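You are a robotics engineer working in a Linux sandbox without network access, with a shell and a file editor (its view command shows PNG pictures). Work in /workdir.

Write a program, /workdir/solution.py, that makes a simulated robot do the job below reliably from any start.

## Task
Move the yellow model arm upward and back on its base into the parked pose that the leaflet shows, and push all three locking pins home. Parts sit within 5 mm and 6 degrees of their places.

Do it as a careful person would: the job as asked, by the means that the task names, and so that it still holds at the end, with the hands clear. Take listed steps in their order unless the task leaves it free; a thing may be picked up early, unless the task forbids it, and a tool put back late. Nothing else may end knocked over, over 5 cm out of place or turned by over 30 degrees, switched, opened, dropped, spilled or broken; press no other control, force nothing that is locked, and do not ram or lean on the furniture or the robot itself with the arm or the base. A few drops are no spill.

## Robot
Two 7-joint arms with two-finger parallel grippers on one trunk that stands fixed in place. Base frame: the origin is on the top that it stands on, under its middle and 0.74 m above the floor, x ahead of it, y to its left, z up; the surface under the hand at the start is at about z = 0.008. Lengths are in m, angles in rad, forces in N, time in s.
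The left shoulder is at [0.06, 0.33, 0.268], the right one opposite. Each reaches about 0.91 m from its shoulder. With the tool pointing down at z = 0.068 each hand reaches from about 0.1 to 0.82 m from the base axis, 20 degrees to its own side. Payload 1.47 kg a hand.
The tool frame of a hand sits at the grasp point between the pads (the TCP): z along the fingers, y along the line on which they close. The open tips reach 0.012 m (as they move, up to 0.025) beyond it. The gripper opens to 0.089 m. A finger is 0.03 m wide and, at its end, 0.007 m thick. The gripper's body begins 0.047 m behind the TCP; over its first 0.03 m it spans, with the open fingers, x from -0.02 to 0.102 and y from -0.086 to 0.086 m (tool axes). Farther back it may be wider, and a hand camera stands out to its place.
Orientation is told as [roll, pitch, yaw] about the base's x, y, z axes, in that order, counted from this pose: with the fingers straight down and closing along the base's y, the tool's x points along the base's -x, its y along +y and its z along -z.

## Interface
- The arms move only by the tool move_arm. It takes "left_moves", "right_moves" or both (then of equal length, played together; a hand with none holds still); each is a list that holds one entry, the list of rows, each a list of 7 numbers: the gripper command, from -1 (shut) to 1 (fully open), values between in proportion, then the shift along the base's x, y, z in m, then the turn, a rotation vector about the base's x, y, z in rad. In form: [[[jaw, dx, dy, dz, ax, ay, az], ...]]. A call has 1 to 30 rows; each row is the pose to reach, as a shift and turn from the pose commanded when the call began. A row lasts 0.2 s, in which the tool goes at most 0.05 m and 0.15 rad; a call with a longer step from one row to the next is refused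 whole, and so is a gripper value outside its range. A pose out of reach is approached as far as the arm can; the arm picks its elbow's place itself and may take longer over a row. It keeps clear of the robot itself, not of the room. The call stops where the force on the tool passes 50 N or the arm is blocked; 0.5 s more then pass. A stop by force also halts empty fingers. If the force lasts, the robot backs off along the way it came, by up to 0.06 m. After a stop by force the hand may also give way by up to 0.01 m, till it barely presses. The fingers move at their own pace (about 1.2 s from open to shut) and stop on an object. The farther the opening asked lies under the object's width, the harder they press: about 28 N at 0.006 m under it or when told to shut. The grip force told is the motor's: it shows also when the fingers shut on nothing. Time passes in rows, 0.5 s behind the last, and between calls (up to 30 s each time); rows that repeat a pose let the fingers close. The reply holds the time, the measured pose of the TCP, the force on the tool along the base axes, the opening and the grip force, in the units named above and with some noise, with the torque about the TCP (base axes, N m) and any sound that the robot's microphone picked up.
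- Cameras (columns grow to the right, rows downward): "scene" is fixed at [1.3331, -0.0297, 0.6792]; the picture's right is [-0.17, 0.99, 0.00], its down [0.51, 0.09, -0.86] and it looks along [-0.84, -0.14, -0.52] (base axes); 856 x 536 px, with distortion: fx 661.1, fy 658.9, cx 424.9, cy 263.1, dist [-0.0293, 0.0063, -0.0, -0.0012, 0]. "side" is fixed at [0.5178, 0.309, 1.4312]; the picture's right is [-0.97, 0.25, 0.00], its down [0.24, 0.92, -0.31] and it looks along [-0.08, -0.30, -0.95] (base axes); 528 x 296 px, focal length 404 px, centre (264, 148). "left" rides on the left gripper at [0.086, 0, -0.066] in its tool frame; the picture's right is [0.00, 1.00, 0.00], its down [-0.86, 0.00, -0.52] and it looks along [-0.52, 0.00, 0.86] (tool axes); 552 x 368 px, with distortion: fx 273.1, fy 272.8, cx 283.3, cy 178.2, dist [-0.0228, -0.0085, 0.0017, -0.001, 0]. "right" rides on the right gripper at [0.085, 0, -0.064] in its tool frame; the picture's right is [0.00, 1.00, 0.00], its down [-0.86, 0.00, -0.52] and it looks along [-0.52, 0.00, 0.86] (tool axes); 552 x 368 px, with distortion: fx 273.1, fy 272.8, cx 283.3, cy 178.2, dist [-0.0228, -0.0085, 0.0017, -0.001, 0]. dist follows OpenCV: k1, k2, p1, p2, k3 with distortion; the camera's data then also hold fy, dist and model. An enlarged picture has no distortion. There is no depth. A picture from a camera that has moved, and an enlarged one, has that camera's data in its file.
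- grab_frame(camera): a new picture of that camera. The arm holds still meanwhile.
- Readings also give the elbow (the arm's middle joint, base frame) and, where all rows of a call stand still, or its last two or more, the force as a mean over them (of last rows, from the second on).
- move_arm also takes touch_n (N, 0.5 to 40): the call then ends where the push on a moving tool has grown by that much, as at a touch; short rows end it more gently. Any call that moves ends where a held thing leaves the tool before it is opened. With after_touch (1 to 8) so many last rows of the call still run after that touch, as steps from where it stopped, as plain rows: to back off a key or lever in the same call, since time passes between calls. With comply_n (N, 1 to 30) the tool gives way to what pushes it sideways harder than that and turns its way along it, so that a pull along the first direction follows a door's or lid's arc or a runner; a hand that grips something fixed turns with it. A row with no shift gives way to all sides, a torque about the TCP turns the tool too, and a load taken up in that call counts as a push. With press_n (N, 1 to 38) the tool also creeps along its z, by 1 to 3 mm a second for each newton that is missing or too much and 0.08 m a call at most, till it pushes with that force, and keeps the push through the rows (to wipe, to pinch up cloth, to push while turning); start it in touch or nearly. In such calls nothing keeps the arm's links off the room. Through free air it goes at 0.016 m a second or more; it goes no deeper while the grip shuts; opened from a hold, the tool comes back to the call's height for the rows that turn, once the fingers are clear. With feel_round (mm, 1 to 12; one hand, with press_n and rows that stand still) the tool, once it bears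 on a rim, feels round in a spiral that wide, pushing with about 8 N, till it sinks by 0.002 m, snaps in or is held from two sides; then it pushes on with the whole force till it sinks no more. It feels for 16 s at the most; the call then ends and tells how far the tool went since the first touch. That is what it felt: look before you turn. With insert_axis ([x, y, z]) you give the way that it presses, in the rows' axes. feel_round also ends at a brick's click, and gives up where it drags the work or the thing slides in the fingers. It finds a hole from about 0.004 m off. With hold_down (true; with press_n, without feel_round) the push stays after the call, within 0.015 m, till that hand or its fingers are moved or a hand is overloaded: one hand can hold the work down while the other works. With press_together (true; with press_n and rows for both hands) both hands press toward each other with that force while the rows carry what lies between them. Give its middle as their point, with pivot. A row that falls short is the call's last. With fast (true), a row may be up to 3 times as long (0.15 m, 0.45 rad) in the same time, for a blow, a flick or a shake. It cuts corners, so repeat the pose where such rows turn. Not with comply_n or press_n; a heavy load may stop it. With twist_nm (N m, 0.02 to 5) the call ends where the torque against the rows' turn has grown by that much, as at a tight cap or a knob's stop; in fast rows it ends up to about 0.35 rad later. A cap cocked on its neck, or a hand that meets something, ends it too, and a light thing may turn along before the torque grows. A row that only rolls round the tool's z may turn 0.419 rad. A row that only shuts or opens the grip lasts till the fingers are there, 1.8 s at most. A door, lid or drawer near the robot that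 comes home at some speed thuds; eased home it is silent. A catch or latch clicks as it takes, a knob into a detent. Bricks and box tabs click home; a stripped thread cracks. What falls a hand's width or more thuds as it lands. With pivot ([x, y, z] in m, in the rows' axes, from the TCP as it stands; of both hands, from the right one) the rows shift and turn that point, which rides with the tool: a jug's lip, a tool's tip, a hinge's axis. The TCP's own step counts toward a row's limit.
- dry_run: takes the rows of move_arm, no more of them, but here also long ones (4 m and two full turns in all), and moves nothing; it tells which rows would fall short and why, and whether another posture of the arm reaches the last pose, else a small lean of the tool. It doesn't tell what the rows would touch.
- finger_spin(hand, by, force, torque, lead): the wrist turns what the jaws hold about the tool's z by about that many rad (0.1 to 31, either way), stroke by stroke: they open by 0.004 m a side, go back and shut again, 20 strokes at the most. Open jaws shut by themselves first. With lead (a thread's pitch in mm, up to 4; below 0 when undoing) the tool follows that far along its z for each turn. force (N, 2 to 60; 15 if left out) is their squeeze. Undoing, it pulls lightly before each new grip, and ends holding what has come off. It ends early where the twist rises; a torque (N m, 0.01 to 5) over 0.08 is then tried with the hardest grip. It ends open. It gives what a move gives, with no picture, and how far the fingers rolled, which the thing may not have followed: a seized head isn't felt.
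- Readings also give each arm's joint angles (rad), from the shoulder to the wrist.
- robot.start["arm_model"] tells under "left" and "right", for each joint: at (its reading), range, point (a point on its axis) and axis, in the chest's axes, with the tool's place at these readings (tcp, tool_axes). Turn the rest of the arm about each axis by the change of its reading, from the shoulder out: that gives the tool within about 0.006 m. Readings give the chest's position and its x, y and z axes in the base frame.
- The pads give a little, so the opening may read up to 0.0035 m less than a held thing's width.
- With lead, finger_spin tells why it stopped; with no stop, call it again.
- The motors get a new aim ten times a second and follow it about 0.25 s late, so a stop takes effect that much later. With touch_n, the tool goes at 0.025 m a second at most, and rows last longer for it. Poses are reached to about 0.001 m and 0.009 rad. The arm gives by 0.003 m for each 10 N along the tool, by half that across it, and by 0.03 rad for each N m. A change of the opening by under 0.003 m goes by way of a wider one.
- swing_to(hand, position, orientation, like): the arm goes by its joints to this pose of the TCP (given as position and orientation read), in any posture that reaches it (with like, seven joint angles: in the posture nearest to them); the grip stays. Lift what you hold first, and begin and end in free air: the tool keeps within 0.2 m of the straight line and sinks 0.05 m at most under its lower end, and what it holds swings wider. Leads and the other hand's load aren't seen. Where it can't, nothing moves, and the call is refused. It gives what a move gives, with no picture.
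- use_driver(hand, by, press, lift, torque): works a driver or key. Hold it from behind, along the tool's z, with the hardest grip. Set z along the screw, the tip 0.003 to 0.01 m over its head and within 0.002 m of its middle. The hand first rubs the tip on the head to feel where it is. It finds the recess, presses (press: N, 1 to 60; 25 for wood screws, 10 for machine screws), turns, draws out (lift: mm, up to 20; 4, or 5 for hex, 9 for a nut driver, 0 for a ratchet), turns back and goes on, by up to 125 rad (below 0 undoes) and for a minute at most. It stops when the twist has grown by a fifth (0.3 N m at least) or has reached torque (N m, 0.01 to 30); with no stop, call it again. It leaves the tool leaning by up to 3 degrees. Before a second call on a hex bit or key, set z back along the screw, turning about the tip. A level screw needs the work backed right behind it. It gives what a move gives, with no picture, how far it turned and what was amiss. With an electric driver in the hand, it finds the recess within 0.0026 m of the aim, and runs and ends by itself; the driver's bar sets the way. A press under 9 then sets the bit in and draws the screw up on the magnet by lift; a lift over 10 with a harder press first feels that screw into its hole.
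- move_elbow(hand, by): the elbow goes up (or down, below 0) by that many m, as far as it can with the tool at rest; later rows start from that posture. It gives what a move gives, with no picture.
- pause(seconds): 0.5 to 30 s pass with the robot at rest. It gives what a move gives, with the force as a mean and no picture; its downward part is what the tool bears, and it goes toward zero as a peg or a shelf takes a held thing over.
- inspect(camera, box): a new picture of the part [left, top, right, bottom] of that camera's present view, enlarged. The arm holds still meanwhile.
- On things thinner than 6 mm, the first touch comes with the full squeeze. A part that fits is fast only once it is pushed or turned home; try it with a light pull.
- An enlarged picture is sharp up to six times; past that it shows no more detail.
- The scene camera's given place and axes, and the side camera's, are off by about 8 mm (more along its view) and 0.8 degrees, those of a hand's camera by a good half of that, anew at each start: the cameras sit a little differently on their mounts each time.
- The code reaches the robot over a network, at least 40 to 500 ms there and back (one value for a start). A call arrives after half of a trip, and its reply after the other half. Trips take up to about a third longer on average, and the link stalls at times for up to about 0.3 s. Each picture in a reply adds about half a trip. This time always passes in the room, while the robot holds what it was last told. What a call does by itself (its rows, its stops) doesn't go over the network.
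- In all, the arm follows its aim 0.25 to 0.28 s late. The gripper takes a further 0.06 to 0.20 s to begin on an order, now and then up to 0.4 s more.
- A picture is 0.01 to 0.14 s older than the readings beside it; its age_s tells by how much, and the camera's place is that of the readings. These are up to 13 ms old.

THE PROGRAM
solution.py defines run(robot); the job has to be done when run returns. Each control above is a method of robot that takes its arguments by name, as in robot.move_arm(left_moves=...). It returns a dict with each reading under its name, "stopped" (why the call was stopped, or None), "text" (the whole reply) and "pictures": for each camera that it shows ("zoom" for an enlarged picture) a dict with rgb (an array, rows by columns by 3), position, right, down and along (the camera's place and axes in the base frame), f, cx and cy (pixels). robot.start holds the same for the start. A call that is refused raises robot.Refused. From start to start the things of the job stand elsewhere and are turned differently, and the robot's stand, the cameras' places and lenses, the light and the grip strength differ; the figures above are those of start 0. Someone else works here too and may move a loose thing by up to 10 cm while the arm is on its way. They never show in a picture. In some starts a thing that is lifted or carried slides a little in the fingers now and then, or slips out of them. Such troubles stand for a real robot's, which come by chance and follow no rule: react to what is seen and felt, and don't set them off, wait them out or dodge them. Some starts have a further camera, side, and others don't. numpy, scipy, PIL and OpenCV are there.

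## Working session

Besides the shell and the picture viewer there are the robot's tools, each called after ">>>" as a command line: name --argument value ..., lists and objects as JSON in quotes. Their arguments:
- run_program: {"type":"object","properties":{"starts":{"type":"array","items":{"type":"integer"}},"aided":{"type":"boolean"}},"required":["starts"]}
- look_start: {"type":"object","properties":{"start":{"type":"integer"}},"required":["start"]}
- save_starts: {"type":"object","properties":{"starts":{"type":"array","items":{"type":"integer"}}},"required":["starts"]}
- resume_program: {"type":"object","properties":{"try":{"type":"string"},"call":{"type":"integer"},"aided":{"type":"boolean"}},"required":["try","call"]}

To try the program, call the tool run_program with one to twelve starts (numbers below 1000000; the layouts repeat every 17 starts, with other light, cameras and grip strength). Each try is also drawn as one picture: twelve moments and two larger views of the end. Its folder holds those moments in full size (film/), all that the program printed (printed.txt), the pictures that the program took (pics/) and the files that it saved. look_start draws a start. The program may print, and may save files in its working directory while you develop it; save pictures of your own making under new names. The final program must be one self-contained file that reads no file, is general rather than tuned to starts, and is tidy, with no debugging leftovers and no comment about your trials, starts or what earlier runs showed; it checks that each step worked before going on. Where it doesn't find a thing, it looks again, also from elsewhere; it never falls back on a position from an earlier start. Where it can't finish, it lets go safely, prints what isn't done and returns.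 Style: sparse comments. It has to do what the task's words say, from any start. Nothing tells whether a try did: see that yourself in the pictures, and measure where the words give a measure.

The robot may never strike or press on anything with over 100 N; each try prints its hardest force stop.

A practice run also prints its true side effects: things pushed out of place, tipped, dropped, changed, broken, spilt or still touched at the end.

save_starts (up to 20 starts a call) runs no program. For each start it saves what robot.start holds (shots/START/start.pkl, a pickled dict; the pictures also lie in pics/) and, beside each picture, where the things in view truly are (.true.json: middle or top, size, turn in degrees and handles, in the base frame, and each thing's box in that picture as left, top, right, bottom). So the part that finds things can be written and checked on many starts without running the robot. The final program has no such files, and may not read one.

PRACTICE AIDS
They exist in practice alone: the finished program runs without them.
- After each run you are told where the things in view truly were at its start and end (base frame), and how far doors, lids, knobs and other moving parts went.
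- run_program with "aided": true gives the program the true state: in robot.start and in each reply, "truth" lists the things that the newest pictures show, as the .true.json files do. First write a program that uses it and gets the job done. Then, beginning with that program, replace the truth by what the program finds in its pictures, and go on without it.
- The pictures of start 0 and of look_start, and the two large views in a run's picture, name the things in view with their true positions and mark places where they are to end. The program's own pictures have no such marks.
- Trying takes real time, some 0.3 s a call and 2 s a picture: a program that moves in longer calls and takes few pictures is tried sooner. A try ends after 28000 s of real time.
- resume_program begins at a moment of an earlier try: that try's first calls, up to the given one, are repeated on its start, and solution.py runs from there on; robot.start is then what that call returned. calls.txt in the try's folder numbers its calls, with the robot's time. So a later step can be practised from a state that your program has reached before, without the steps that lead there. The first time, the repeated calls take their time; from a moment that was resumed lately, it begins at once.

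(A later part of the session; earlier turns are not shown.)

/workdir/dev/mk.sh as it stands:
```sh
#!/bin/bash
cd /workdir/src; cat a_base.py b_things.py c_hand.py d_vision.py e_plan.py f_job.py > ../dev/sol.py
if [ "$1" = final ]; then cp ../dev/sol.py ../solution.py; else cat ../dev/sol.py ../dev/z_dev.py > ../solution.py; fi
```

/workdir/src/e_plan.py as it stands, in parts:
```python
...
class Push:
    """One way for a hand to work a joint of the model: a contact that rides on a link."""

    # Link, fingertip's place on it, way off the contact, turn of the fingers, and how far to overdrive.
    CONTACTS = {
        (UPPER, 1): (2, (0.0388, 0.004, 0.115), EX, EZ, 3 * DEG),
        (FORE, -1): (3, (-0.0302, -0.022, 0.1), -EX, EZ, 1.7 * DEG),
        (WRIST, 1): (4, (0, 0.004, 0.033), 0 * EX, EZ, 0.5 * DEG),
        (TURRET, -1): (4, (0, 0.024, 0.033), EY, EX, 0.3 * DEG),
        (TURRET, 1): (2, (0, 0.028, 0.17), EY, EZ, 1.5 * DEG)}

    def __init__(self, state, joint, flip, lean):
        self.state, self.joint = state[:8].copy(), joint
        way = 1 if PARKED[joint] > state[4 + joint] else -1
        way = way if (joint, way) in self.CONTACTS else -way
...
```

```bash
cd /workdir; cat src/f_job.py
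```

```text
# ---------------------------------------------------------------- the job

class Job:
    def __init__(self, robot):
        self.robot, self.state = robot, robot.start
        self.hands = self.left, self.right = [Hand(self, name) for name in HANDS]
        self.lenses = {name: View(picture, name) for name, picture in robot.start["pictures"].items()}
        self.mounts = {hand.name: inv(hand.pose) @ self.lenses[hand.name].told for hand in self.hands}
        self.scene, self.rack = None, None
        self.calibrated, self.failed = set(), set()
        self.pins, self.entered, self.home = [], {}, set()

    # -------- what is where

    @property
    def model(self):
        return self.scene.frames[0]

    def hole(self, index):
        _, link, mouth, way = HOLES[index]
        return self.scene.frames[link] @ pose(mouth, square_to(way))

    def seated(self, index):
        depth = SHAFT if index in self.home else self.entered[index].depth
        return self.hole(index) @ pose((depth - PIN_TIP) * EZ)

    def body(self, hand):
        return hand.arm.solids(hand.joints, hand.width)

    def obstacles(self, hand, without=None, roaming=False, model=True):
        """What a hand must keep off. A roaming hand also stays above all loose things, wherever they are."""
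        solids = [s.at(self.model) for s in FIXTURES] + POST + self.body(self.hands[hand is self.left])
        solids.append(TABLE.at(moved(self.model, 0.03 * roaming * EZ)))
        solids += model_solids(self.scene.x) if model else []
        solids += [RACK.at(self.rack)] if self.rack is not None else []
        solids += [s for pin in self.pins if pin is not without for s in pin_solids(pin)]
        return solids + [s for i in self.entered if i is not without for s in pin_solids(self.seated(i))]

    # -------- looking

    def lens(self, camera):
        lens = self.lenses[camera]
        if camera in HANDS:
            lens.told = self.hands[HANDS.index(camera)].pose @ self.mounts[camera]
        return self.scene.correct(lens) if self.scene else lens

    def look(self, camera, points=None, margin=0.0):
        """A new picture, enlarged round the points as far as that helps."""
        lens, zoom = self.lens(camera), None
        if points is not None:
            uv = lens.project(np.array(points)).clip(0, lens.size)
            span = (np.ptp(uv, axis=0) + 2 * margin * lens.scale(np.mean(points, 0))) / lens.size
            half = lens.size * max(span.max(), 1 / 6) / 2
            if span.max() < 0.85:
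                middle = ((uv.min(0) + uv.max(0)) / 2).clip(half, lens.size - half)
                zoom = [int(v) for v in np.r_[middle - half, middle + half]]
        reply = self.robot.inspect(camera=camera, box=zoom) if zoom else self.robot.grab_frame(camera=camera)
        view = View(reply["pictures"]["zoom" if zoom else camera], camera, self.screens(camera))
        return self.scene.correct(view) if self.scene else view

    def screens(self, camera):
        return [s for hand in self.hands for s in self.body(hand) if camera != hand.name or s.name != "camera"] + POST

    def look_at_model(self, camera):
        return self.look(camera, np.vstack([s.corners for s in model_solids(self.scene.x)[1:]]), 0.02)

    def go_to_one_of(self, hand, poses):
        """Take the hand to the easiest of the poses."""
        solids = self.obstacles(hand, roaming=True)
        ways = []
        for rank, T in enumerate(poses):
            if tool_gap([T], hand.width, solids + [hand.arm.column])[0] > 0.025:
                ways += [(cost + 0.05 * rank, q, T) for cost, q, _ in hand.options([T], solids)[:1]]
            if ways and min(way[0] for way in ways) < 0.7:
                break
        if not ways:
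            raise Trouble(f"the {hand.name} hand can't get to where it should go")
        _, q, T = min(ways, key=lambda way: way[0])
        hand.swing(q, solids)
        hand.go([T], settle=1)

    def view_from(self, hand, target, distance, azimuth, elevation, rolls=(0, 45, -45, 90, -90, 135, -135, 180)):
        """Point a hand's camera at a place of the model frame, from about this direction (degrees)."""
        poses = []
        for turn, rise, back in ((0, 0, 0), (20, 0, 0), (-20, 10, 0), (0, -20, 0), (0, 15, 0.06), (180, -20, 0.06)):
            a, e = (azimuth + turn) * DEG, (elevation + rise) * DEG
            out, right = np.array([np.cos(a) * np.cos(e), np.sin(a) * np.cos(e), np.sin(e)]), rot(a * EZ) @ EY
            camera = self.model @ pose(target + out * (distance + back), axes(-out, right))
            poses += [camera @ pose(R=rot(roll * DEG * EZ) @ rot(-0.1 * EX)) @ inv(HAND_CAMERA) for roll in rolls]
        self.go_to_one_of(hand, poses)

    def stow(self, hand):
        """Take a hand up and out of the other's way."""
        base, outward = hand.arm.points[0] * (1, 1, 0), 90 if hand is self.left else 25
        poses = []
        for heading, reach, height in ((0, 0.48, 0.45), (10, 0.45, 0.5), (-20, 0.4, 0.5), (-10, 0.5, 0.55)):
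            way = self.model[:3, :3] @ rot((outward + heading) * DEG * EZ) @ EX
            poses += [pose(base + reach * way + height * EZ, axes(-EZ, rot(a * DEG * EZ) @ way)) for a in (-90, 90, 0)]
        self.go_to_one_of(hand, poses)

    # -------- finding the model

    def find_model(self):
        views = [View(picture, name, self.screens(name)) for name, picture in self.robot.start["pictures"].items()]
        self.scene = Scene.locate(views)
        for hand in self.hands:
            hand.move([moved(hand.aim, 0.07 * EZ)])
        if self.scene is None:
            views += [self.look(name) for name in self.lenses]
            self.scene = Scene.locate(views)
        if self.scene is None:
            raise Trouble("the model arm is not to be seen")
        self.stow(self.right)
        for azimuth, elevation, rolls in ((165, 60, (180, 135, -135, 90)), (140, 35, (90, 60, 120)),
                                          (120, 35, (-90, -60, -120)), (115, 20, (0, 30, -30))):
            try:
                self.view_from(self.left, (0.06, 0.03, 0.12), 0.36, azimuth, elevation, rolls)
            except Trouble:
                continue
            views.append(self.look_at_model("left"))
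        views += [self.look_at_model(name) for name in self.lenses if name not in HANDS]
        scene = Scene.locate(views)
        if scene is None or np.diag(scene.cov)[:3].max() > 0.001 ** 2:
            raise Trouble("the model arm could not be measured")
        self.scene = scene
        self.calibrated.add(self.left)

    def calibrate(self, hand):
        if hand in self.calibrated:
            return
        views = []
        for azimuth, elevation, rolls in ((-150, 50, (0, 45, -45, 180)), (170, 45, (90, -90, 135, -135))):
            self.view_from(hand, (0, 0, 0.13), 0.36, azimuth, elevation, rolls)
            views.append(self.look_at_model(hand.name))
        fit = self.scene.fit(views, (24, 16, 12, 8, 6, 4, 3, 2))
        if fit.support("upper", "elbow", "block") < 0.5:
            raise Trouble(f"the {hand.name} camera does not show the model as expected")
        self.scene.accept(fit)
        self.calibrated.add(hand)

    def measure_joints(self):
        """Fit the joints to new pictures; failing that, look from elsewhere and search each joint's range."""
        groups = (("disc", "upright"), ("upper",), ("elbow", "fore"), ("wrist", "palm"))

        def worth(fit):
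            return min(fit.support(*names) for names in groups)

        views = [self.look_at_model("left"), self.look_at_model("scene")]
        fit = self.scene.fit(views, (12, 8, 6, 4, 3, 2))
        if worth(fit) < 0.45:
            self.view_from(self.left, (0.04, 0.02, 0.18), 0.42, 100 + self.scene.joints[TURRET] / DEG, 20)
            views.append(self.look_at_model("left"))
            fit = self.scene.fit(views, (12, 8, 6, 4, 3, 2))
        for joint in (TURRET, UPPER, FORE, WRIST) * 2:
            if worth(fit) >= 0.45:
                break
            self.scene.cov[4 + joint, 4 + joint] += 1
            for angle in np.linspace(WORKING[joint], PARKED[joint], 7):
                start = fit.x.copy()
                start[4 + joint] = angle
                other = self.scene.fit(views, (16, 12, 8, 6, 4, 3, 2), start)
                fit = other if other.good.mean() > fit.good.mean() else fit
        if worth(fit) < 0.3:
            raise Trouble("the model's joints could not be measured")
        self.scene.accept(fit)

    # -------- parking the model

    def unparked(self):
        allowed = np.array([1.2, 1.0, 1.0, 3.0]) * DEG
        return [j for j in (UPPER, FORE, WRIST, TURRET) if abs(self.scene.joints[j] - PARKED[j]) > allowed[j]]

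    def work_joint(self, joint):
        hand = self.left
        fixed = self.obstacles(hand, model=False) + model_solids(self.scene.x)[:3]
        fixed = [s for s in fixed if s.name not in ("head", "shaft")]
        ways = []
        for lean in np.array([0, 25, -25, 40, -40]) * DEG:
            for flip in (1, -1):
                push = Push(self.scene.x, joint, flip, lean)
                poses = push.approach + push.sweep + push.retreat
                if push.fits() and tool_gap(dense(poses), push.opening, fixed).min() > 0.004:
                    ways += [(cost + abs(lean), q, push) for cost, q, _ in hand.options(poses, fixed)[:1]]
            if ways and min(way[0] for way in ways) < 1.2:
                break
        if not ways:
            raise Trouble(f"the hand can't get at the {JOINT_NAMES[joint]}")
        _, q, push = min(ways, key=lambda way: way[0])
        hand.grip(push.opening)
        hand.swing(q, self.obstacles(hand, roaming=True))
        hand.go([push.approach[0], push.at(push.angles[0], 0.006, 0.04)], step=0.02)
        retreat = None
        try:
            hand.go(push.approach[1:], step=0.005, touch_n=6)
            if joint == WRIST:
                hand.grip(0.034)
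            hand.move(push.sweep, step=0.009, turn=0.075, touch_n=22)
            if np.linalg.norm(hand.pose[:3, 3] - push.sweep[-1][:3, 3]) < 0.02:
                retreat = push.retreat
            self.scene.expect(joint, PARKED[joint])
        finally:
            hand.grip(push.opening)
            here = hand.pose @ inv(push.contact)
            retreat = retreat or [here @ moved(push.contact, push.off * 0.006 + EY * out) for out in (0, 0.14)]
            hand.move(retreat[:1], step=0.005)
            hand.move(retreat[1:], step=0.02, settle=2)

    def park(self):
        for _ in range(10):
            todo = self.unparked()
            if not todo:
                return
            try:
                self.work_joint(todo[0])
            except Trouble as trouble:
                print(trouble)
            self.measure_joints()
        if self.unparked():
            raise Trouble("the model arm does not stay in its parked pose")

    # -------- finding the pins

    def heads_in(self, view):
        """Red heads on the bench, leaving out the leaflet's drawings and the pins that are in."""
        decoys = [s.at(self.model) for s in FIXTURES if s.name != "pallet"] + model_solids(self.scene.x)[3:]
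        heads = []
        for head in red_heads(view):
            ray, (x, y, _) = unit(head - view.eye), place(inv(self.model), head)
            seated = any(np.linalg.norm(cross(ray, self.seated(i)[:3, 3] - view.eye)) < 0.018 for i in self.entered)
            on_bench = -0.56 < y < 0.27 and head[0] + 0.15 > min(h.arm.points[0, 0] for h in self.hands) - 0.2 and x > -0.7
            if on_bench and not seated and first_hit(decoys, view.eye, ray[None])[0] < 0:
                heads.append(head)
        return heads

    def measure_pin(self, hand, head):
        return loose_pin(self.look(hand.name, [head], 0.06), head)

    def scan(self, hand, target=None):
        """Bring the pins and the rack up to date from where the hand is; the target pin is measured afresh."""
        view = self.look(hand.name)
        rack = find_rack(view, self.scene)
        self.rack = self.rack if rack is None else rack
        heads, blinds = self.heads_in(view), view.screens + model_solids(self.scene.x)
        blinds += [RACK.at(self.rack)] if self.rack is not None else []

        def apart(pin, head):
            return np.linalg.norm(cross(unit(head - view.eye), pin[:3, 3] - view.eye))

        def hidden(pin):
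            points = pin[:3, 3] + np.vstack([np.eye(3), -np.eye(3)[:2]]) * HEAD_R
            return (not view.inside(view.project(points), 4).all()
                    or (first_hit(blinds, view.eye, unit(points - view.eye)) >= 0).any())

        self.pins = [pin for pin in self.pins if pin is not target
                     and (hidden(pin) or any(apart(pin, head) < 0.004 for head in heads))]
        for head in heads:
            if not any(apart(pin, head) < 0.013 for pin in self.pins):
                pin = self.measure_pin(hand, head)
                if pin is not None:
                    self.pins.append(pin)
        self.pins = self.pins[-3:]

    def survey(self):
        """Look over the bench until all loose pins are known, first where the fixed cameras show something red."""
        def places():
            yield (-0.26, 0.05, 0)
            for camera in self.lenses:
                if camera not in HANDS:
                    for head in self.heads_in(self.look(camera)):
                        if not any(np.linalg.norm(pin[:3, 3] - head) < 0.03 for pin in self.pins):
                            yield place(inv(self.model), head)
            yield from ((-0.2, -0.12, 0), (-0.36, 0.14, 0), (0, 0.14, 0), (-0.42, -0.05, 0), (-0.1, -0.2, 0))

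        for target in places():
            try:
                self.view_from(self.left, target, 0.36, 90, 80, (0, 90, -90, 180, 45, -45, 135, -135))
            except Trouble:
                continue
            self.scan(self.left)
            if len(self.pins) + len(self.entered) >= len(HOLES):
                return

    # -------- planning for the pins

    def picks(self, hand, pin, grasps):
        """The grasps by which the hand can pick a pin up, each with its poses and the postures that serve."""
        solids = self.obstacles(hand, without=pin) + [hand.arm.column]
        ground = [s for s in solids if s.name in ("table", "plate")]
        others = [s for s in solids if s not in ground]
        for grasp in grasps:
            if (hand, grasp, *np.round(pin[:2, 3] / 0.02)) in self.failed:
                continue
            poses = pick_poses(grasp.tool(pin))
            if tool_gap(poses[1:2], grasp.opening, ground)[0] < 0.0006:
                continue
            if (tool_gap(poses[1:2], grasp.opening, others)[0] < 0.0015
                    or tool_gap(dense(poses[:2], 0.01), grasp.opening, others).min() < 0.0015
                    or tool_gap(dense(poses[1:], 0.015), grasp.width, others).min() < 0.0015):
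                continue
            options = hand.options(poses, solids[:-1])[:8]
            if options:
                yield grasp, poses, options

    def plan_insertion(self, pin, index):
        """The best way to pick this pin and put it straight into a hole: cost, grasp, posture, insertion, carry."""
        hand, solids, plans = self.left, self.obstacles(self.left, without=pin), []
        tilts = set()
        for grasp, poses, options in self.picks(hand, pin, INSERTING):
            if (tilt := round(grasp.pin[2, 2], 2)) in tilts:
                continue
            tilts.add(tilt)
            lifted = np.array([last for _, _, last in options])
            for angle in np.arange(0, 360, 30) * DEG:
                insertion = Insertion(self.hole(index), angle, grasp.pin)
                front, deep = insertion.at(-0.04), insertion.at(insertion.depth)
                gap = -1 if front[2, 2] > 0.1 else insertion.gap(solids)
                carry = gap > 0.0025 and best_carry(hand, lifted, poses[2], front, [deep], grasp.pin, solids, self.model)
                if carry:
                    cost, k, route = carry
                    cost += grasp.cost + 0.7 * options[k][0] + 200 * max(0.005 - gap, 0)
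                    plans.append((cost, grasp, options[k][1], insertion, route))
            if plans and min(plan[0] for plan in plans) < 2:
                break
        return min(plans, key=lambda plan: plan[0], default=None)

    def resting_places(self, without=None):
        """Poses in which a pin lies free on the bench, the roomiest first."""
        things = [s for s in self.obstacles(self.left, without) if s.low[2] < 0.04 and s.name != "table"]
        things.append(self.left.arm.column)
        spots = place(self.model, np.mgrid[-0.36:-0.14:0.02, -0.1:0.17:0.02, HEAD_R:1].reshape(3, -1).T)
        room = gap(spots[:, None], 0, things, 0.075)
        from_base = np.linalg.norm((spots - self.left.arm.points[0])[:, :2], axis=1)
        merit = room - 0.4 * np.maximum(0.33 - from_base, 0) - 0.15 * np.maximum(place(inv(self.model), spots)[:, 0] + 0.2, 0)
        for _ in range(4):
            spot = spots[merit.argmax()]
            merit[np.linalg.norm(spots - spot, axis=1) < 0.05] = -1
            for heading in (0, -45, -90, 45, -135, 90, 180, 135):
                pin = pin_pose(spot, self.model[:3, :3] @ rot(heading * DEG * EZ) @ EX)
                if gap(place(pin, np.outer((0, 0.03, 0.055), EZ)), 0, things) > 0.02:
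                    yield pin

    def plan_lay_down(self, hand, postures, start, held, without=None, index=None):
        """Where and how to lay a held pin down, so that it can go from there into the hole if one is named."""
        solids = self.obstacles(hand, without)
        loose = [s for s in solids if s.name != "table"]
        for pin in self.resting_places(without):
            tool = pin @ inv(held)
            sunk = max(0.0, 0.001 - tool_gap([tool], 0.03, [TABLE.at(self.model)])[0])
            hover, tool, above = pick_poses(moved(tool, sunk * EZ))
            if sunk > 0.015 or tool_gap(dense([above, tool, hover]), 0.034, loose).min() < 0.005:
                continue
            carry = best_carry(hand, postures, start, above, [tool, hover], held, solids, self.model)
            if carry and (index is None or self.would_serve(pin, index, without)):
                return carry + (tool,)
        return None

    def would_serve(self, pin, index, without):
        pins = self.pins
        self.pins = [p for p in pins if p is not without]
        plan = self.plan_insertion(pin, index)
        self.pins = pins
        return plan is not None

    # -------- handling the pins

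    def pick(self, hand, pin, grasp, posture, onward):
        """Pick a pin up after a last look; False if it, or something near it, is no longer as planned."""
        poses = pick_poses(grasp.tool(pin))
        hand.grip(grasp.opening)
        hand.swing(posture, self.obstacles(hand, roaming=True))
        hand.go(poses[:1], settle=1)
        self.scan(hand, pin)
        seen = min(self.pins, key=lambda p: np.linalg.norm(p[:3, 3] - pin[:3, 3]), default=None)
        if seen is None or np.linalg.norm(seen[:3, 3] - pin[:3, 3]) > 0.008 or seen[:3, 2] @ pin[:3, 2] < 0.97:
            return False
        heading = np.arctan2(*seen[1::-1, 2]) - np.arctan2(*pin[1::-1, 2]) if abs(pin[2, 2]) < 0.7 else 0
        tool = grasp.tool(pose(seen[:3, 3], rot(heading * EZ) @ pin[:3, :3]))
        tool = moved(tool, EZ * max(0.0, 0.0012 - tool_gap([tool], grasp.opening, [TABLE.at(self.model)])[0]))
        poses, solids = pick_poses(tool), self.obstacles(hand, without=seen)
        if (tool_gap(dense(poses[:2], 0.01), grasp.opening, solids).min() < 0.0003
                or not hand.can_follow(poses + onward, solids) or not hand.reaches(poses + onward)):
            self.failed.add((hand, grasp, *np.round(seen[:2, 3] / 0.02)))
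            return False
        try:
            hand.go([tool @ pose(-0.045 * EZ)], step=0.015)
            hand.move([tool @ pose(-0.012 * EZ)], step=0.005, touch_n=5) or hand.move([tool], step=0.002, touch_n=5)
            if np.linalg.norm(hand.pose[:3, 3] - tool[:3, 3]) > 0.003:
                raise Trouble("the fingers met something on the way down to a pin")
            hand.grip(0)
            if abs(hand.width - grasp.width) > 0.003:
                raise Trouble("the fingers did not close on the pin")
        except Trouble:
            self.failed.add((hand, grasp, *np.round(seen[:2, 3] / 0.02)))
            hand.grip(grasp.opening)
            hand.move(poses[:1], step=0.015)
            raise
        self.pins = [p for p in self.pins if p is not seen]
        hand.held = grasp.pin
        hand.go(poses[2:], step=0.015)
        return True

    def lay_down(self, hand, route, tool):
        hand.go(route + [moved(tool, 0.015 * EZ)], step=0.02)
        hand.move([moved(tool, -0.001 * EZ)], step=0.002, touch_n=3)
        hand.held = None
        hand.grip(hand.width + 0.012)
        hand.go([hand.aim @ pose(-HOVER * EZ)], step=0.015)

    def free_hand(self, hand):
        """Lay down whatever the hand still holds."""
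        if hand.held is not None and hand.width > 0.004:
            for rise in (0, 0.04):
                start = moved(hand.aim, rise * EZ)
                plan = self.plan_lay_down(hand, hand.joints[None], start, hand.held)
                if plan:
                    return self.lay_down(hand, plan[2], plan[3])
            raise Trouble("there is no place to lay the pin down")
        hand.held = None

    def shift_pin(self, index):
        """Move some pin to where it can be picked for its hole, with whichever hand gets at one."""
        for hand in self.hands:
            if hand is self.right:
                self.stow(self.left)
            for pin in self.pins:
                for grasp, poses, options in self.picks(hand, pin, SHIFTING if abs(pin[2, 2]) < 0.6 else STANDING):
                    lifted = np.array([last for _, _, last in options])
                    plan = self.plan_lay_down(hand, lifted, poses[2], grasp.pin, pin, index)
                    if plan is None:
                        continue
                    _, k, route, tool = plan
                    self.calibrate(hand)
                    if self.pick(hand, pin, grasp, options[k][1], route):
                        self.lay_down(hand, route, tool)
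                    return
        raise Trouble("no hand gets at a loose pin")

    def measure_held(self, hand):
        pin = hand.pose @ hand.held
        view = self.look(hand.name, place(pin, [-HEAD_HALF * EZ, PIN_TIP * EZ]), 0.014)
        held = held_pin(view, hand.pose, hand.held) if abs(hand.width - 2 * HEAD_R) < 0.003 else None
        if held is None:
            raise Trouble("the pin does not sit in the fingers as it should")
        hand.held = held

    def insert(self, index, insertion):
        """Put the held pin into its hole as far as the fingers allow, and let go only if it is in."""
        hand = self.left
        try:
            for aside in np.array([(0, 0), (0, 0), (3.5, 0), (-3.5, 0), (0, 3), (0, -3), (7, 0), (-7, 0)]) * MM:
                self.measure_held(hand)
                insertion = Insertion(insertion.hole, insertion.angle, hand.held)
                poses, solids = [insertion.at(d, aside) for d in (-0.008, insertion.depth)], self.obstacles(hand)
                if insertion.depth < 0.018 or insertion.gap(solids) < 0.0005 or not hand.can_follow(poses, solids):
                    raise Trouble("the pin has slid too far in the fingers")
                hand.go(poses[:1], step=0.01, settle=1)
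                if hand.move(poses[1:], step=0.002, touch_n=5) and insertion.reached(hand.pose) > 0.003:
                    hand.move(poses[1:], step=0.0015, touch_n=10)
                depth = insertion.reached(hand.pose)
                if depth > min(insertion.depth - 0.003, 0.02) and abs(hand.width - 2 * HEAD_R) < 0.003:
                    insertion.depth = depth
                    break
                hand.go([moved(hand.pose, -insertion.hole[:3, 2] * (depth + 0.015))], step=0.006, settle=1)
            else:
                raise Trouble(f"the {HOLES[index][0]} does not find its hole")
        except Trouble:
            hand.move([moved(hand.pose, -insertion.hole[:3, 2] * (insertion.reached(hand.pose) + 0.04))], step=0.01)
            raise
        hand.aim = hand.pose
        hand.held, self.entered[index] = None, insertion
        hand.grip(0.028)
        hand.go([moved(hand.aim, -insertion.hole[:3, 2] * (depth + 0.025))], step=0.008)

    def push_home(self, index):
        """Push a pin's head with the shut fingers until it bears on the model."""
        hand, insertion = self.left, self.entered[index]
        push = insertion.pusher()
        hand.grip(0)
        hand.go([push.at(insertion.depth - 0.02), push.at(insertion.depth - 0.006)], step=0.008)
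        for force in (6, 14):
            touched = hand.move([push.at(SHAFT + 0.012)], step=0.0015, touch_n=force)
            depth = push.reached(hand.pose)
            if depth > SHAFT - 0.002:
                break
        hand.go([push.at(min(depth, SHAFT) - 0.01), push.at(-0.02)], step=0.01)
        if depth > SHAFT + 0.004 or not touched:
            del self.entered[index]
            raise Trouble(f"the {HOLES[index][0]} is not in its hole")
        if depth < SHAFT - 0.002:
            insertion.depth = depth
            raise Trouble(f"the {HOLES[index][0]} sticks before it is home")
        self.home.add(index)

    def push_again(self, index):
        hand, insertion = self.left, self.entered[index]
        insertion.hole = self.hole(index)
        poses = [insertion.pusher().at(depth) for depth in (-0.02, SHAFT)]
        options = hand.options(poses, self.obstacles(hand))
        if not options:
            raise Trouble(f"the hand can't get at the {HOLES[index][0]}")
        hand.grip(0)
        hand.swing(options[0][1], self.obstacles(hand, roaming=True))
        self.push_home(index)

    def fit_pin(self, index):
        """One go at getting a loose pin into this hole, or at least to a better place."""
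        self.survey()
        if not self.pins:
            raise Trouble("no loose pin is to be seen")
        plans = [(self.plan_insertion(pin, index), pin) for pin in self.pins]
        plans = [(plan, pin) for plan, pin in plans if plan]
        if not plans:
            return self.shift_pin(index)
        (_, grasp, posture, insertion, route), pin = min(plans, key=lambda plan: plan[0][0])
        if self.pick(self.left, pin, grasp, posture, route + [insertion.at(insertion.depth)]):
            self.left.go(route, step=0.02, turn=0.14, settle=1)
            self.insert(index, insertion)
            self.push_home(index)

    def check_result(self):
        """Look at the model from the pin side: its joints, and where the pins' heads are."""
        self.left.grip(FULL_WIDTH)
        self.view_from(self.left, (-0.02, 0.03, 0.17), 0.34, 125, 25)
        self.scene.expect(WRIST, self.scene.joints[WRIST])
        self.measure_joints()
        for index in list(self.entered):
            hole = self.hole(index)
            view = self.look("left", [hole[:3, 3] - 0.02 * hole[:3, 2]], 0.04)
            depth = seated_depth(view, hole)
            if depth is None or depth < SHAFT - 0.003:
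                self.home.discard(index)
                self.entered[index].depth = depth
            if depth is None:
                del self.entered[index]

    def finish(self):
        self.find_model()
        for _ in range(24):
            todo = [index for index in range(len(HOLES)) if index not in self.home]
            try:
                self.park()
                if not todo:
                    self.check_result()
                    if len(self.home) == len(HOLES) and not self.unparked():
                        return
                elif todo[0] in self.entered:
                    self.check_result()
                    self.park()
                    if todo[0] in self.entered:
                        self.push_again(todo[0])
                else:
                    self.fit_pin(todo[0])
            except Trouble as trouble:
                print(trouble)
            for hand in self.hands:
                self.free_hand(hand)
            if self.right in self.calibrated:
                self.stow(self.right)


def run(robot):
    job = Job(robot)
    job.finish()
    print("done", job.home)
```

View /workdir/start0/pics/000_scene.png

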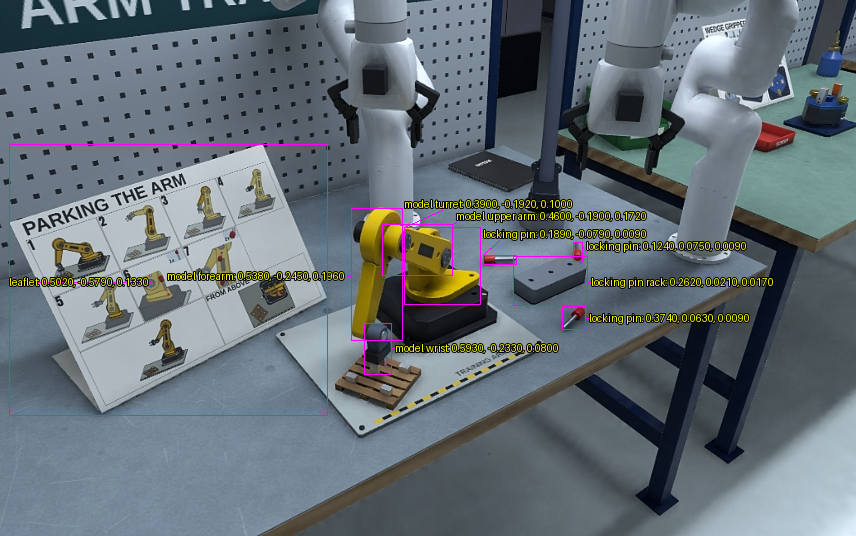

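```bash
cd /workdir; sed -i 's/(0.0388, 0.004, 0.115), EX, EZ, 3 \* DEG/(0.0388, 0.004, 0.115), EX, EZ, 3.5 * DEG/; s/-EX, EZ, 1.7 \* DEG/-EX, EZ, 2.3 * DEG/' src/e_plan.py; dev/mk.sh; cat dev/lay.py; cat shots/0/pics/000_scene.true.json | head -c 3000
```

```text
import json,pickle,numpy as np
def layout(s):
    th={}
    for c in ('scene','side','left','right'):
        try: t=json.load(open(f'/workdir/shots/{s}/pics/000_{c}.true.json'))
        except: continue
        for x in t['things']: th[(x['name'],tuple(x['centre']))]=x
    return list(th.values())
if __name__=='__main__':
  for s in range(17):
    L=layout(s); O=np.array([x for x in L if x['name']=='model turret'][0]['pivot']); a=np.radians(-45); M=np.array([[np.cos(a),np.sin(a),0],[-np.sin(a),np.cos(a),0],[0,0,1]])
    print(s,O[:2],'lbase',(M@(np.array([.06,.33,0])-O))[:2].round(3), ' | '.join(f"{x['name'][-4:]} {(M@(np.array(x['centre'])-O)*1000)[:2].round().astype(int)} {(x['yaw']+45+(90 if x['name'][-3:]=='pin' else 0)+180)%360-180:.0f} t{x['tilt']}" for x in L if 'pin' in x['name'] or x['name'] in('leaflet',)), {x['name'] for x in L if 'pin' not in x['name'] and 'model' not in x['name']})
{"time_s": 0.0, "things": [{"name": "locking pin", "centre": [0.124, 0.075, 0.009], "size": [0.018, 0.018, 0.066], "yaw": 90.0, "tilt": 90, "foot_top_z": [0.0, 0.018], "box": [573, 242, 582, 261]}, {"name": "locking pin", "centre": [0.189, -0.079, 0.009], "size": [0.018, 0.018, 0.066], "yaw": 14.0, "tilt": 90, "foot_top_z": [-0.001, 0.019], "box": [483, 255, 516, 264]}, {"name": "locking pin", "centre": [0.374, 0.063, 0.009], "size": [0.018, 0.018, 0.066], "yaw": -119.0, "tilt": 90, "foot_top_z": [0.0, 0.018], "box": [562, 306, 585, 329]}, {"name": "model upper arm", "centre": [0.46, -0.19, 0.172], "moves": "turns", "axis":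 [-0.29, -0.96, 0.0], "pivot": [0.396, -0.184, 0.128], "now": -55.0, "shut_open": [-55.0, 18.0], "box": [382, 224, 452, 275]}, {"name": "model forearm", "centre": [0.538, -0.245, 0.196], "moves": "turns", "axis": [-0.29, -0.96, 0.0], "pivot": [0.529, -0.225, 0.226], "now": -98.0, "shut_open": [-148.0, -60.0], "box": [351, 208, 402, 340]}, {"name": "model turret", "centre": [0.39, -0.192, 0.1], "moves": "turns", "axis": [0.0, 0.0, 1.0], "pivot": [0.396, -0.184, 0.0], "now": 28.0, "shut_open": [-40.0, 60.0], "box": [404, 227, 480, 304]}, {"name": "locking pin rack", "centre": [0.262, 0.021, 0.017], "size": [0.14, 0.06, 0.034], "yaw": 135.0, "tilt": 0, "foot_top_z": [0.0, 0.034], "box": [513, 256, 587, 305]}, {"name": "model wrist", "centre": [0.593, -0.233, 0.08], "moves": "turns", "axis": [-0.29, -0.96, 0.0], "pivot": [0.59, -0.243, 0.101], "now": -27.0, "shut_open": [-50.0, 35.0], "box": [364, 323, 391, 374]}, {"name": "leaflet", "centre": [0.502, -0.579, 0.133], "size": [0.42, 0.193, 0.265], "yaw": 146.0, "tilt": 0, "foot_top_z": [0.0, 0.265], "box": [9, 144, 327, 415]}]}
```

>>> run_program --starts '[0]' --aided true

```text
start 0: the program ran to its end; ended at 289 s after 534 calls; force stops 0; side effects: none; picture: runs/011_start0/film.png
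truly, at the start (base frame, m): locking pin middle [0.124, 0.075, 0.009], turned 90.0 degrees; locking pin middle [0.189, -0.079, 0.009], turned 14.0 degrees; locking pin middle [0.374, 0.063, 0.009], turned -119.0 degrees; model upper arm middle [0.46, -0.19, 0.172], turned to -55.0 degrees (shut -55.0, open 18.0); model forearm middle [0.538, -0.245, 0.196], turned to -98.0 degrees (shut -148.0, open -60.0); model turret middle [0.39, -0.192, 0.1], turned to 28.0 degrees (shut -40.0, open 60.0); locking pin rack middle [0.262, 0.021, 0.017], turned 135.0 degrees; model wrist middle [0.593, -0.233, 0.08], turned to -27.0 degrees (shut -50.0, open 35.0); leaflet middle [0.502, -0.579, 0.133], turned 146.0 degrees
truly, at the end (base frame, m): locking pin middle [0.124, 0.075, 0.009], turned 90.0 degrees; locking pin middle [0.189, -0.079, 0.009], turned 14.0 degrees; locking pin middle [0.374, 0.063, 0.009], turned -119.0 degrees; model wrist middle [0.47, -0.193, 0.198], turned to 34.7 degrees (shut -50.0, open 35.0); model upper arm middle [0.376, -0.166, 0.201], turned to 18.3 degrees (shut -55.0, open 18.0); model turret middle [0.39, -0.192, 0.1], turned to 29.6 degrees (shut -40.0, open 60.0); model forearm middle [0.364, -0.192, 0.268], turned to -148.3 degrees (shut -148.0, open -60.0); locking pin rack middle [0.262, 0.021, 0.017], turned 135.0 degrees; leaflet middle [0.502, -0.579, 0.133], turned 146.0 degrees
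truly, parts that move: model upper arm turns from -55 (shut) to 18 (open) degrees: -55 at the start, -55 to 18.3 on the way, 18.3 at the end; model forearm turns from -148 (shut) to -60 (open) degrees: -98 at the start, -148.3 to -98 on the way, -148.3 at the end; model turret turns from -40 (shut) to 60 (open) degrees: 28 at the start, 28 to 29.6 on the way, 29.6 at the end; model wrist turns from -50 (shut) to 35 (open) degrees: -27 at the start, -27.6 to 34.7 on the way, 34.7 at the end
8]
[508 101s cpu0.3] work_joint 0 FAIL 
the hand can't get at the turret
[510 101s cpu0.3] measure_joints  [  29.6   18.1 -148.1   35. ] [29.6, 18.3, -148.3, 34.7] [ 395.4 -183.7   -0.8]
[510 101s cpu0.3] work_joint 0 FAIL 
the hand can't get at the turret
[512 101s cpu0.3] measure_joints  [  29.6   18.1 -148.1   35. ] [29.6, 18.3, -148.3, 34.7] [ 395.4 -183.7   -0.8]
[512 101s cpu0.3] work_joint 0 FAIL 
the hand can't get at the turret
[514 101s cpu0.4] measure_joints  [  29.6   18.1 -148.1   35. ] [29.6, 18.3, -148.3, 34.7] [ 395.4 -183.7   -0.8]
the model arm does not stay in its parked pose
[514 101s cpu0.3] work_joint 0 FAIL 
the hand can't get at the turret
[516 101s cpu0.3] measure_joints  [  29.6   18.1 -148.1   35. ] [29.6, 18.3, -148.3, 34.7] [ 395.4 -183.7   -0.8]
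[516 101s cpu0.3] work_joint 0 FAIL 
the hand can't get at the turret
[518 101s cpu0.4] measure_joints  [  29.6   18.1 -148.1   35. ] [29.6, 18.3, -148.3, 34.7] [ 395.4 -183.7   -0.8]
[518 101s cpu0.3] work_joint 0 FAIL 
the hand can't get at the turret
[520 101s cpu0.4] measure_joints  [  29.6   18.1 -148.1   35. ] [29.6, 18.3, -148.3, 34.7] [ 395.4 -183.7   -0.8]
[520 101s cpu0.3] work_joint 0 FAIL 
the hand can't get at the turret
[522 101s cpu0.4] measure_joints  [  29.6   18.1 -148.1   35. ] [29.6, 18.3, -148.3, 34.7] [ 395.4 -183.7   -0.8]
[522 101s cpu0.3] work_joint 0 FAIL 
the hand can't get at the turret
[524 101s cpu0.4] measure_joints  [  29.6   18.1 -148.1   35. ] [29.6, 18.3, -148.3, 34.7] [ 395.4 -183.7   -0.8]
[524 101s cpu0.3] work_joint 0 FAIL 
the hand can't get at the turret
[526 101s cpu0.4] measure_joints  [  29.6   18.1 -148.1   35. ] [29.6, 18.3, -148.3, 34.7] [ 395.4 -183.7   -0.8]
[526 101s cpu0.3] work_joint 0 FAIL 
the hand can't get at the turret
[528 101s cpu0.4] measure_joints  [  29.6   18.1 -148.1   35. ] [29.6, 18.3, -148.3, 34.7] [ 395.4 -183.7   -0.8]
[528 101s cpu0.3] work_joint 0 FAIL 
the hand can't get at the turret
[530 101s cpu0.3] measure_joints  [  29.6   18.1 -148.1   35. ] [29.6, 18.3, -148.3, 34.7] [ 395.4 -183.7   -0.8]
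[530 101s cpu0.3] work_joint 0 FAIL 
the hand can't get at the turret
[532 101s cpu0.4] measure_joints  [  29.6   18.1 -148.1   35. ] [29.6, 18.3, -148.3, 34.7] [ 395.4 -183.7   -0.8]
[532 101s cpu0.3] work_joint 0 FAIL 
the hand can't get at the turret
[534 101s cpu0.4] measure_joints  [  29.6   18.1 -148.1   35. ] [29.6, 18.3, -148.3, 34.7] [ 395.4 -183.7   -0.8]
the model arm does not stay in its parked pose
done set()
```

```bash
cd /workdir; head -40 runs/011_start0/printed.txt; sed -n 1,200p runs/011_start0/calls.txt | cut -c1-110 | head -90; cat dev/x1.py
```

```text
[31 43s cpu7.7] find_model  [ 395.7 -183.5   -1.2] [314.9  27.8 -55.  -97.9 -26.7] sd [1.4 2.3 2.2] left [ 0.9  1.3 -2.  -0.9 -1.8 -8.6]
   guarded 6 ok short 1.1 F [ 0.3  0.1 -1. ]
   guarded 22 ok short 6.1 F [12.6 -9.5 -0.2]
[38 67s cpu0.2] work_joint 1  
[40 67s cpu0.4] measure_joints  [ 29.3  18.1 -97.7 -27.3] [29.6, 18.3, -98.2, -27.1] [ 395.8 -183.4   -1.1]
   guarded 6 ok short 0.5 F [0.3 0.7 0. ]
   guarded 22 ok short 4.0 F [ 3.5 -1.8  6.7]
[47 83s cpu0.1] work_joint 2  
[49 83s cpu0.3] measure_joints  [  29.7   18.3 -148.2  -26.7] [29.6, 18.3, -148.3, -27.2] [ 395.7 -183.4   -1. ]
   guarded 6 ok short 0.3 F [ 0.3  0.2 -0.9]
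   guarded 22 ok short 0.9 F [ 3.3 -1.4  0. ]
[58 101s cpu0.1] work_joint 3  
[60 101s cpu0.3] measure_joints  [  29.5   18.1 -148.2   35. ] [29.6, 18.3, -148.3, 34.7] [ 395.7 -183.5   -1. ]
[60 101s cpu0.3] work_joint 0 FAIL 
the hand can't get at the turret
[62 101s cpu0.3] measure_joints  [  29.5   18.1 -148.1   35. ] [29.6, 18.3, -148.3, 34.7] [ 395.7 -183.5   -1.1]
[62 101s cpu0.3] work_joint 0 FAIL 
the hand can't get at the turret
[64 101s cpu0.3] measure_joints  [  29.5   18.1 -148.1   35. ] [29.6, 18.3, -148.3, 34.7] [ 395.7 -183.5   -1.1]
[64 101s cpu0.3] work_joint 0 FAIL 
the hand can't get at the turret
[66 101s cpu0.3] measure_joints  [  29.5   18.1 -148.1   35. ] [29.6, 18.3, -148.3, 34.7] [ 395.7 -183.5   -1.1]
[66 101s cpu0.3] work_joint 0 FAIL 
the hand can't get at the turret
[68 101s cpu0.3] measure_joints  [  29.5   18.1 -148.1   35. ] [29.6, 18.3, -148.3, 34.7] [ 395.6 -183.5   -1.1]
[68 101s cpu0.3] work_joint 0 FAIL 
the hand can't get at the turret
[70 101s cpu0.3] measure_joints  [  29.5   18.1 -148.1   35. ] [29.6, 18.3, -148.3, 34.7] [ 395.6 -183.5   -1.1]
[70 101s cpu0.3] work_joint 0 FAIL 
the hand can't get at the turret
[72 101s cpu0.3] measure_joints  [  29.5   18.1 -148.1   35. ] [29.6, 18.3, -148.3, 34.7] [ 395.6 -183.5   -1.1]
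[72 101s cpu0.3] work_joint 0 FAIL 
the hand can't get at the turret
[74 101s cpu0.3] measure_joints  [  29.5   18.1 -148.1   35. ] [29.6, 18.3, -148.3, 34.7] [ 395.6 -183.5   -1.1]
the model arm does not stay in its parked pose
[74 101s cpu0.3] work_joint 0 FAIL 
the hand can't get at the turret
[76 101s cpu0.3] measure_joints  [  29.5   18.1 -148.1   35. ] [29.6, 18.3, -148.3, 34.7] [ 395.6 -183.5   -1.1]
[76 101s cpu0.3] work_joint 0 FAIL 
the hand can't get at the turret
1 3.5 s move_arm
2 4.6 s move_arm
3 6.5 s swing_to
4 8.3 s swing_to
5 10.1 s swing_to
6 11.7 s swing_to
7 13.2 s swing_to
8 14.2 s move_arm
9 16.1 s swing_to
10 17.2 s swing_to
11 19.0 s move_arm
12 19.1 s inspect
13 21.2 s swing_to
14 23.3 s swing_to
15 25.3 s swing_to
16 27.3 s swing_to
17 29.4 s swing_to
18 30.3 s move_arm
19 30.4 s inspect
20 32.6 s swing_to
21 34.6 s swing_to
22 36.7 s swing_to
23 37.7 s move_arm
24 37.8 s inspect
25 39.3 s swing_to
26 40.8 s swing_to
27 42.2 s swing_to
28 43.2 s move_arm
29 43.2 s inspect
30 43.3 s inspect
31 43.4 s inspect
32 50.8 s move_arm
33 52.7 s swing_to
34 53.9 s move_arm
35 56.2 s move_arm
36 63.4 s move_arm
37 64.6 s move_arm
38 67.0 s move_arm
39 67.0 s grab_frame
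40 67.1 s inspect
41 69.5 s swing_to
42 71.3 s swing_to
43 72.5 s move_arm
44 74.7 s move_arm
45 79.3 s move_arm
46 80.5 s move_arm
47 82.9 s move_arm
48 83.0 s inspect
49 83.0 s inspect
50 85.3 s move_arm
51 86.4 s swing_to
52 87.8 s move_arm
53 90.0 s move_arm
54 92.1 s move_arm
55 96.0 s move_arm
56 97.4 s move_arm
57 98.2 s move_arm
58 100.6 s move_arm
59 100.6 s inspect
60 100.7 s inspect
61 101.4 s inspect
62 101.5 s inspect
63 102.2 s inspect
64 102.3 s inspect
65 102.9 s inspect
66 103.2 s inspect
67 103.8 s inspect
68 103.9 s inspect
69 104.6 s inspect
70 104.7 s inspect
71 105.4 s inspect
72 105.5 s inspect
73 106.1 s inspect
74 106.2 s inspect
75 106.9 s inspect
76 107.0 s inspect
77 107.7 s inspect
78 107.8 s inspect
79 108.4 s inspect
80 108.5 s inspect
81 109.2 s inspect
82 109.3 s inspect
83 110.1 s inspect
84 110.2 s inspect
85 110.9 s inspect
86 111.0 s inspect
87 111.7 s inspect
88 111.8 s inspect
89 112.4 s inspect
90 112.5 s inspect
import pickle
class J:
    def __init__(s,robot): s.robot=robot; s.state=robot.start; s.log=[]
def grasp_in_tool(t,side):
    d=np.array([side*np.cos(t),0,np.sin(t)]); down=np.array([-side*np.sin(t),0,np.cos(t)])
    corner=np.array([-side*PAD_HALF,0,.025]); a=corner-down*.0075
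    s0=-.0075*np.tan(t); s1=min(2*PAD_HALF/np.cos(t)+s0,.0075/max(np.tan(t),1e-6))
    return pose(a+d*(s0+s1)/2,axes(d,down))
def run(robot):
    j=J(robot); L=Hand(j,'left'); Rr=Hand(j,'right')
    st=np.r_[.3957,-.1836,0,-45*DEG,PARKED]; F=link_frames(st); M=F[0]
    room=[s.at(M) for s in [TABLE]+FIXTURES]+POST+model_solids(st)+Rr.arm.solids(Rr.joints,.089)+[RACK.at(M@pose([-.252,-.058,0],rot(EZ*161*DEG)))]
    sc=robot.grab_frame(camera='scene'); tr=sc['truth']; sc=sc['pictures']['scene']
    def px(P):
        q=np.array(P)-sc['position']; return np.array([q@sc['right'],q@sc['down']])/(q@sc['along'])*sc['f']+[sc['cx'],sc['cy']]
    def snap(cam,box,tag):
        r=robot.inspect(camera=cam,box=[int(b) for b in box]); j.log.append(dict(tag=tag,cam=cam,box=box,pic=r['pictures']['zoom'],state={k:v for k,v in j.state.items() if k not in('pictures','arm_model')},truth=r.get('truth')))
        return r['truth']
    def scene(P,tag): c=px(P); return snap('scene',[c[0]-80,c[1]-50,c[0]+80,c[1]+50],tag)
    def pin(tr,near):
        x=min([x for x in tr if x['name']=='locking pin'],key=lambda x:np.linalg.norm(np.array(x['centre'])-near)); print('   pin',x['centre'],x['yaw'],x['tilt']); return x
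    def sh(tag): print(tag,j.state['time_s'],'F',L.force,'w',L.width,L.read('grasp_force'),'lag',((L.pose-L.aim)[:3,3]*1000).round(1),j.state['stopped'],[s for s in j.state['text'].split('\n') if 'ound' in s])
    near=place(M,[-.162,.125,.009])
    for t,side in ((0,-1),(20,-1),(0,1),(25,1)):
        x=pin(scene(near,'lying'),near); a=(x['yaw']+90)*DEG; d=np.array([np.cos(a),np.sin(a),0]); near=np.array(x['centre'])
        P=pose(near-d*.022,axes(d,-EZ)); G=grasp_in_tool(t*DEG,side); T=P@inv(G); up=moved(T,EZ*.10)
        print('grasp',t,side,G[:3,3],tool_gap([T],.032,room))
        c=L.choose_posture([up,T],room); print(c)
        L.grip(.032); L.swing(c[1],room); print('dev',(L.joints-c[1]).round(2),j.state['time_s'])
        L.go([up]); snap('left',[150,50,420,230],'above')
        L.go([moved(T,EZ*.012)]); L.go([T],step=.006); sh('down')
        L.grip(0); sh('shut'); pin(snap('left',[130,120,430,368] if side>0 else [190,80,380,230],'held'),near)
        L.go([up]); sh('up'); pin(snap('left',[130,120,430,368] if side>0 else [190,80,380,230],'lifted'),near); print('   expect',place(L.pose@G,EZ*.022).round(4))
        scene(near+EZ*.1,'lifted')
        L.go([moved(T,EZ*.012)]); L.go([T],step=.006); sh('down'); L.grip(.032); sh('open'); L.go([up]); j.state=robot.pause(seconds=3)
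    pin(scene(near,'lying'),near)
    pickle.dump(j.log,open('log.pkl','wb'))
```

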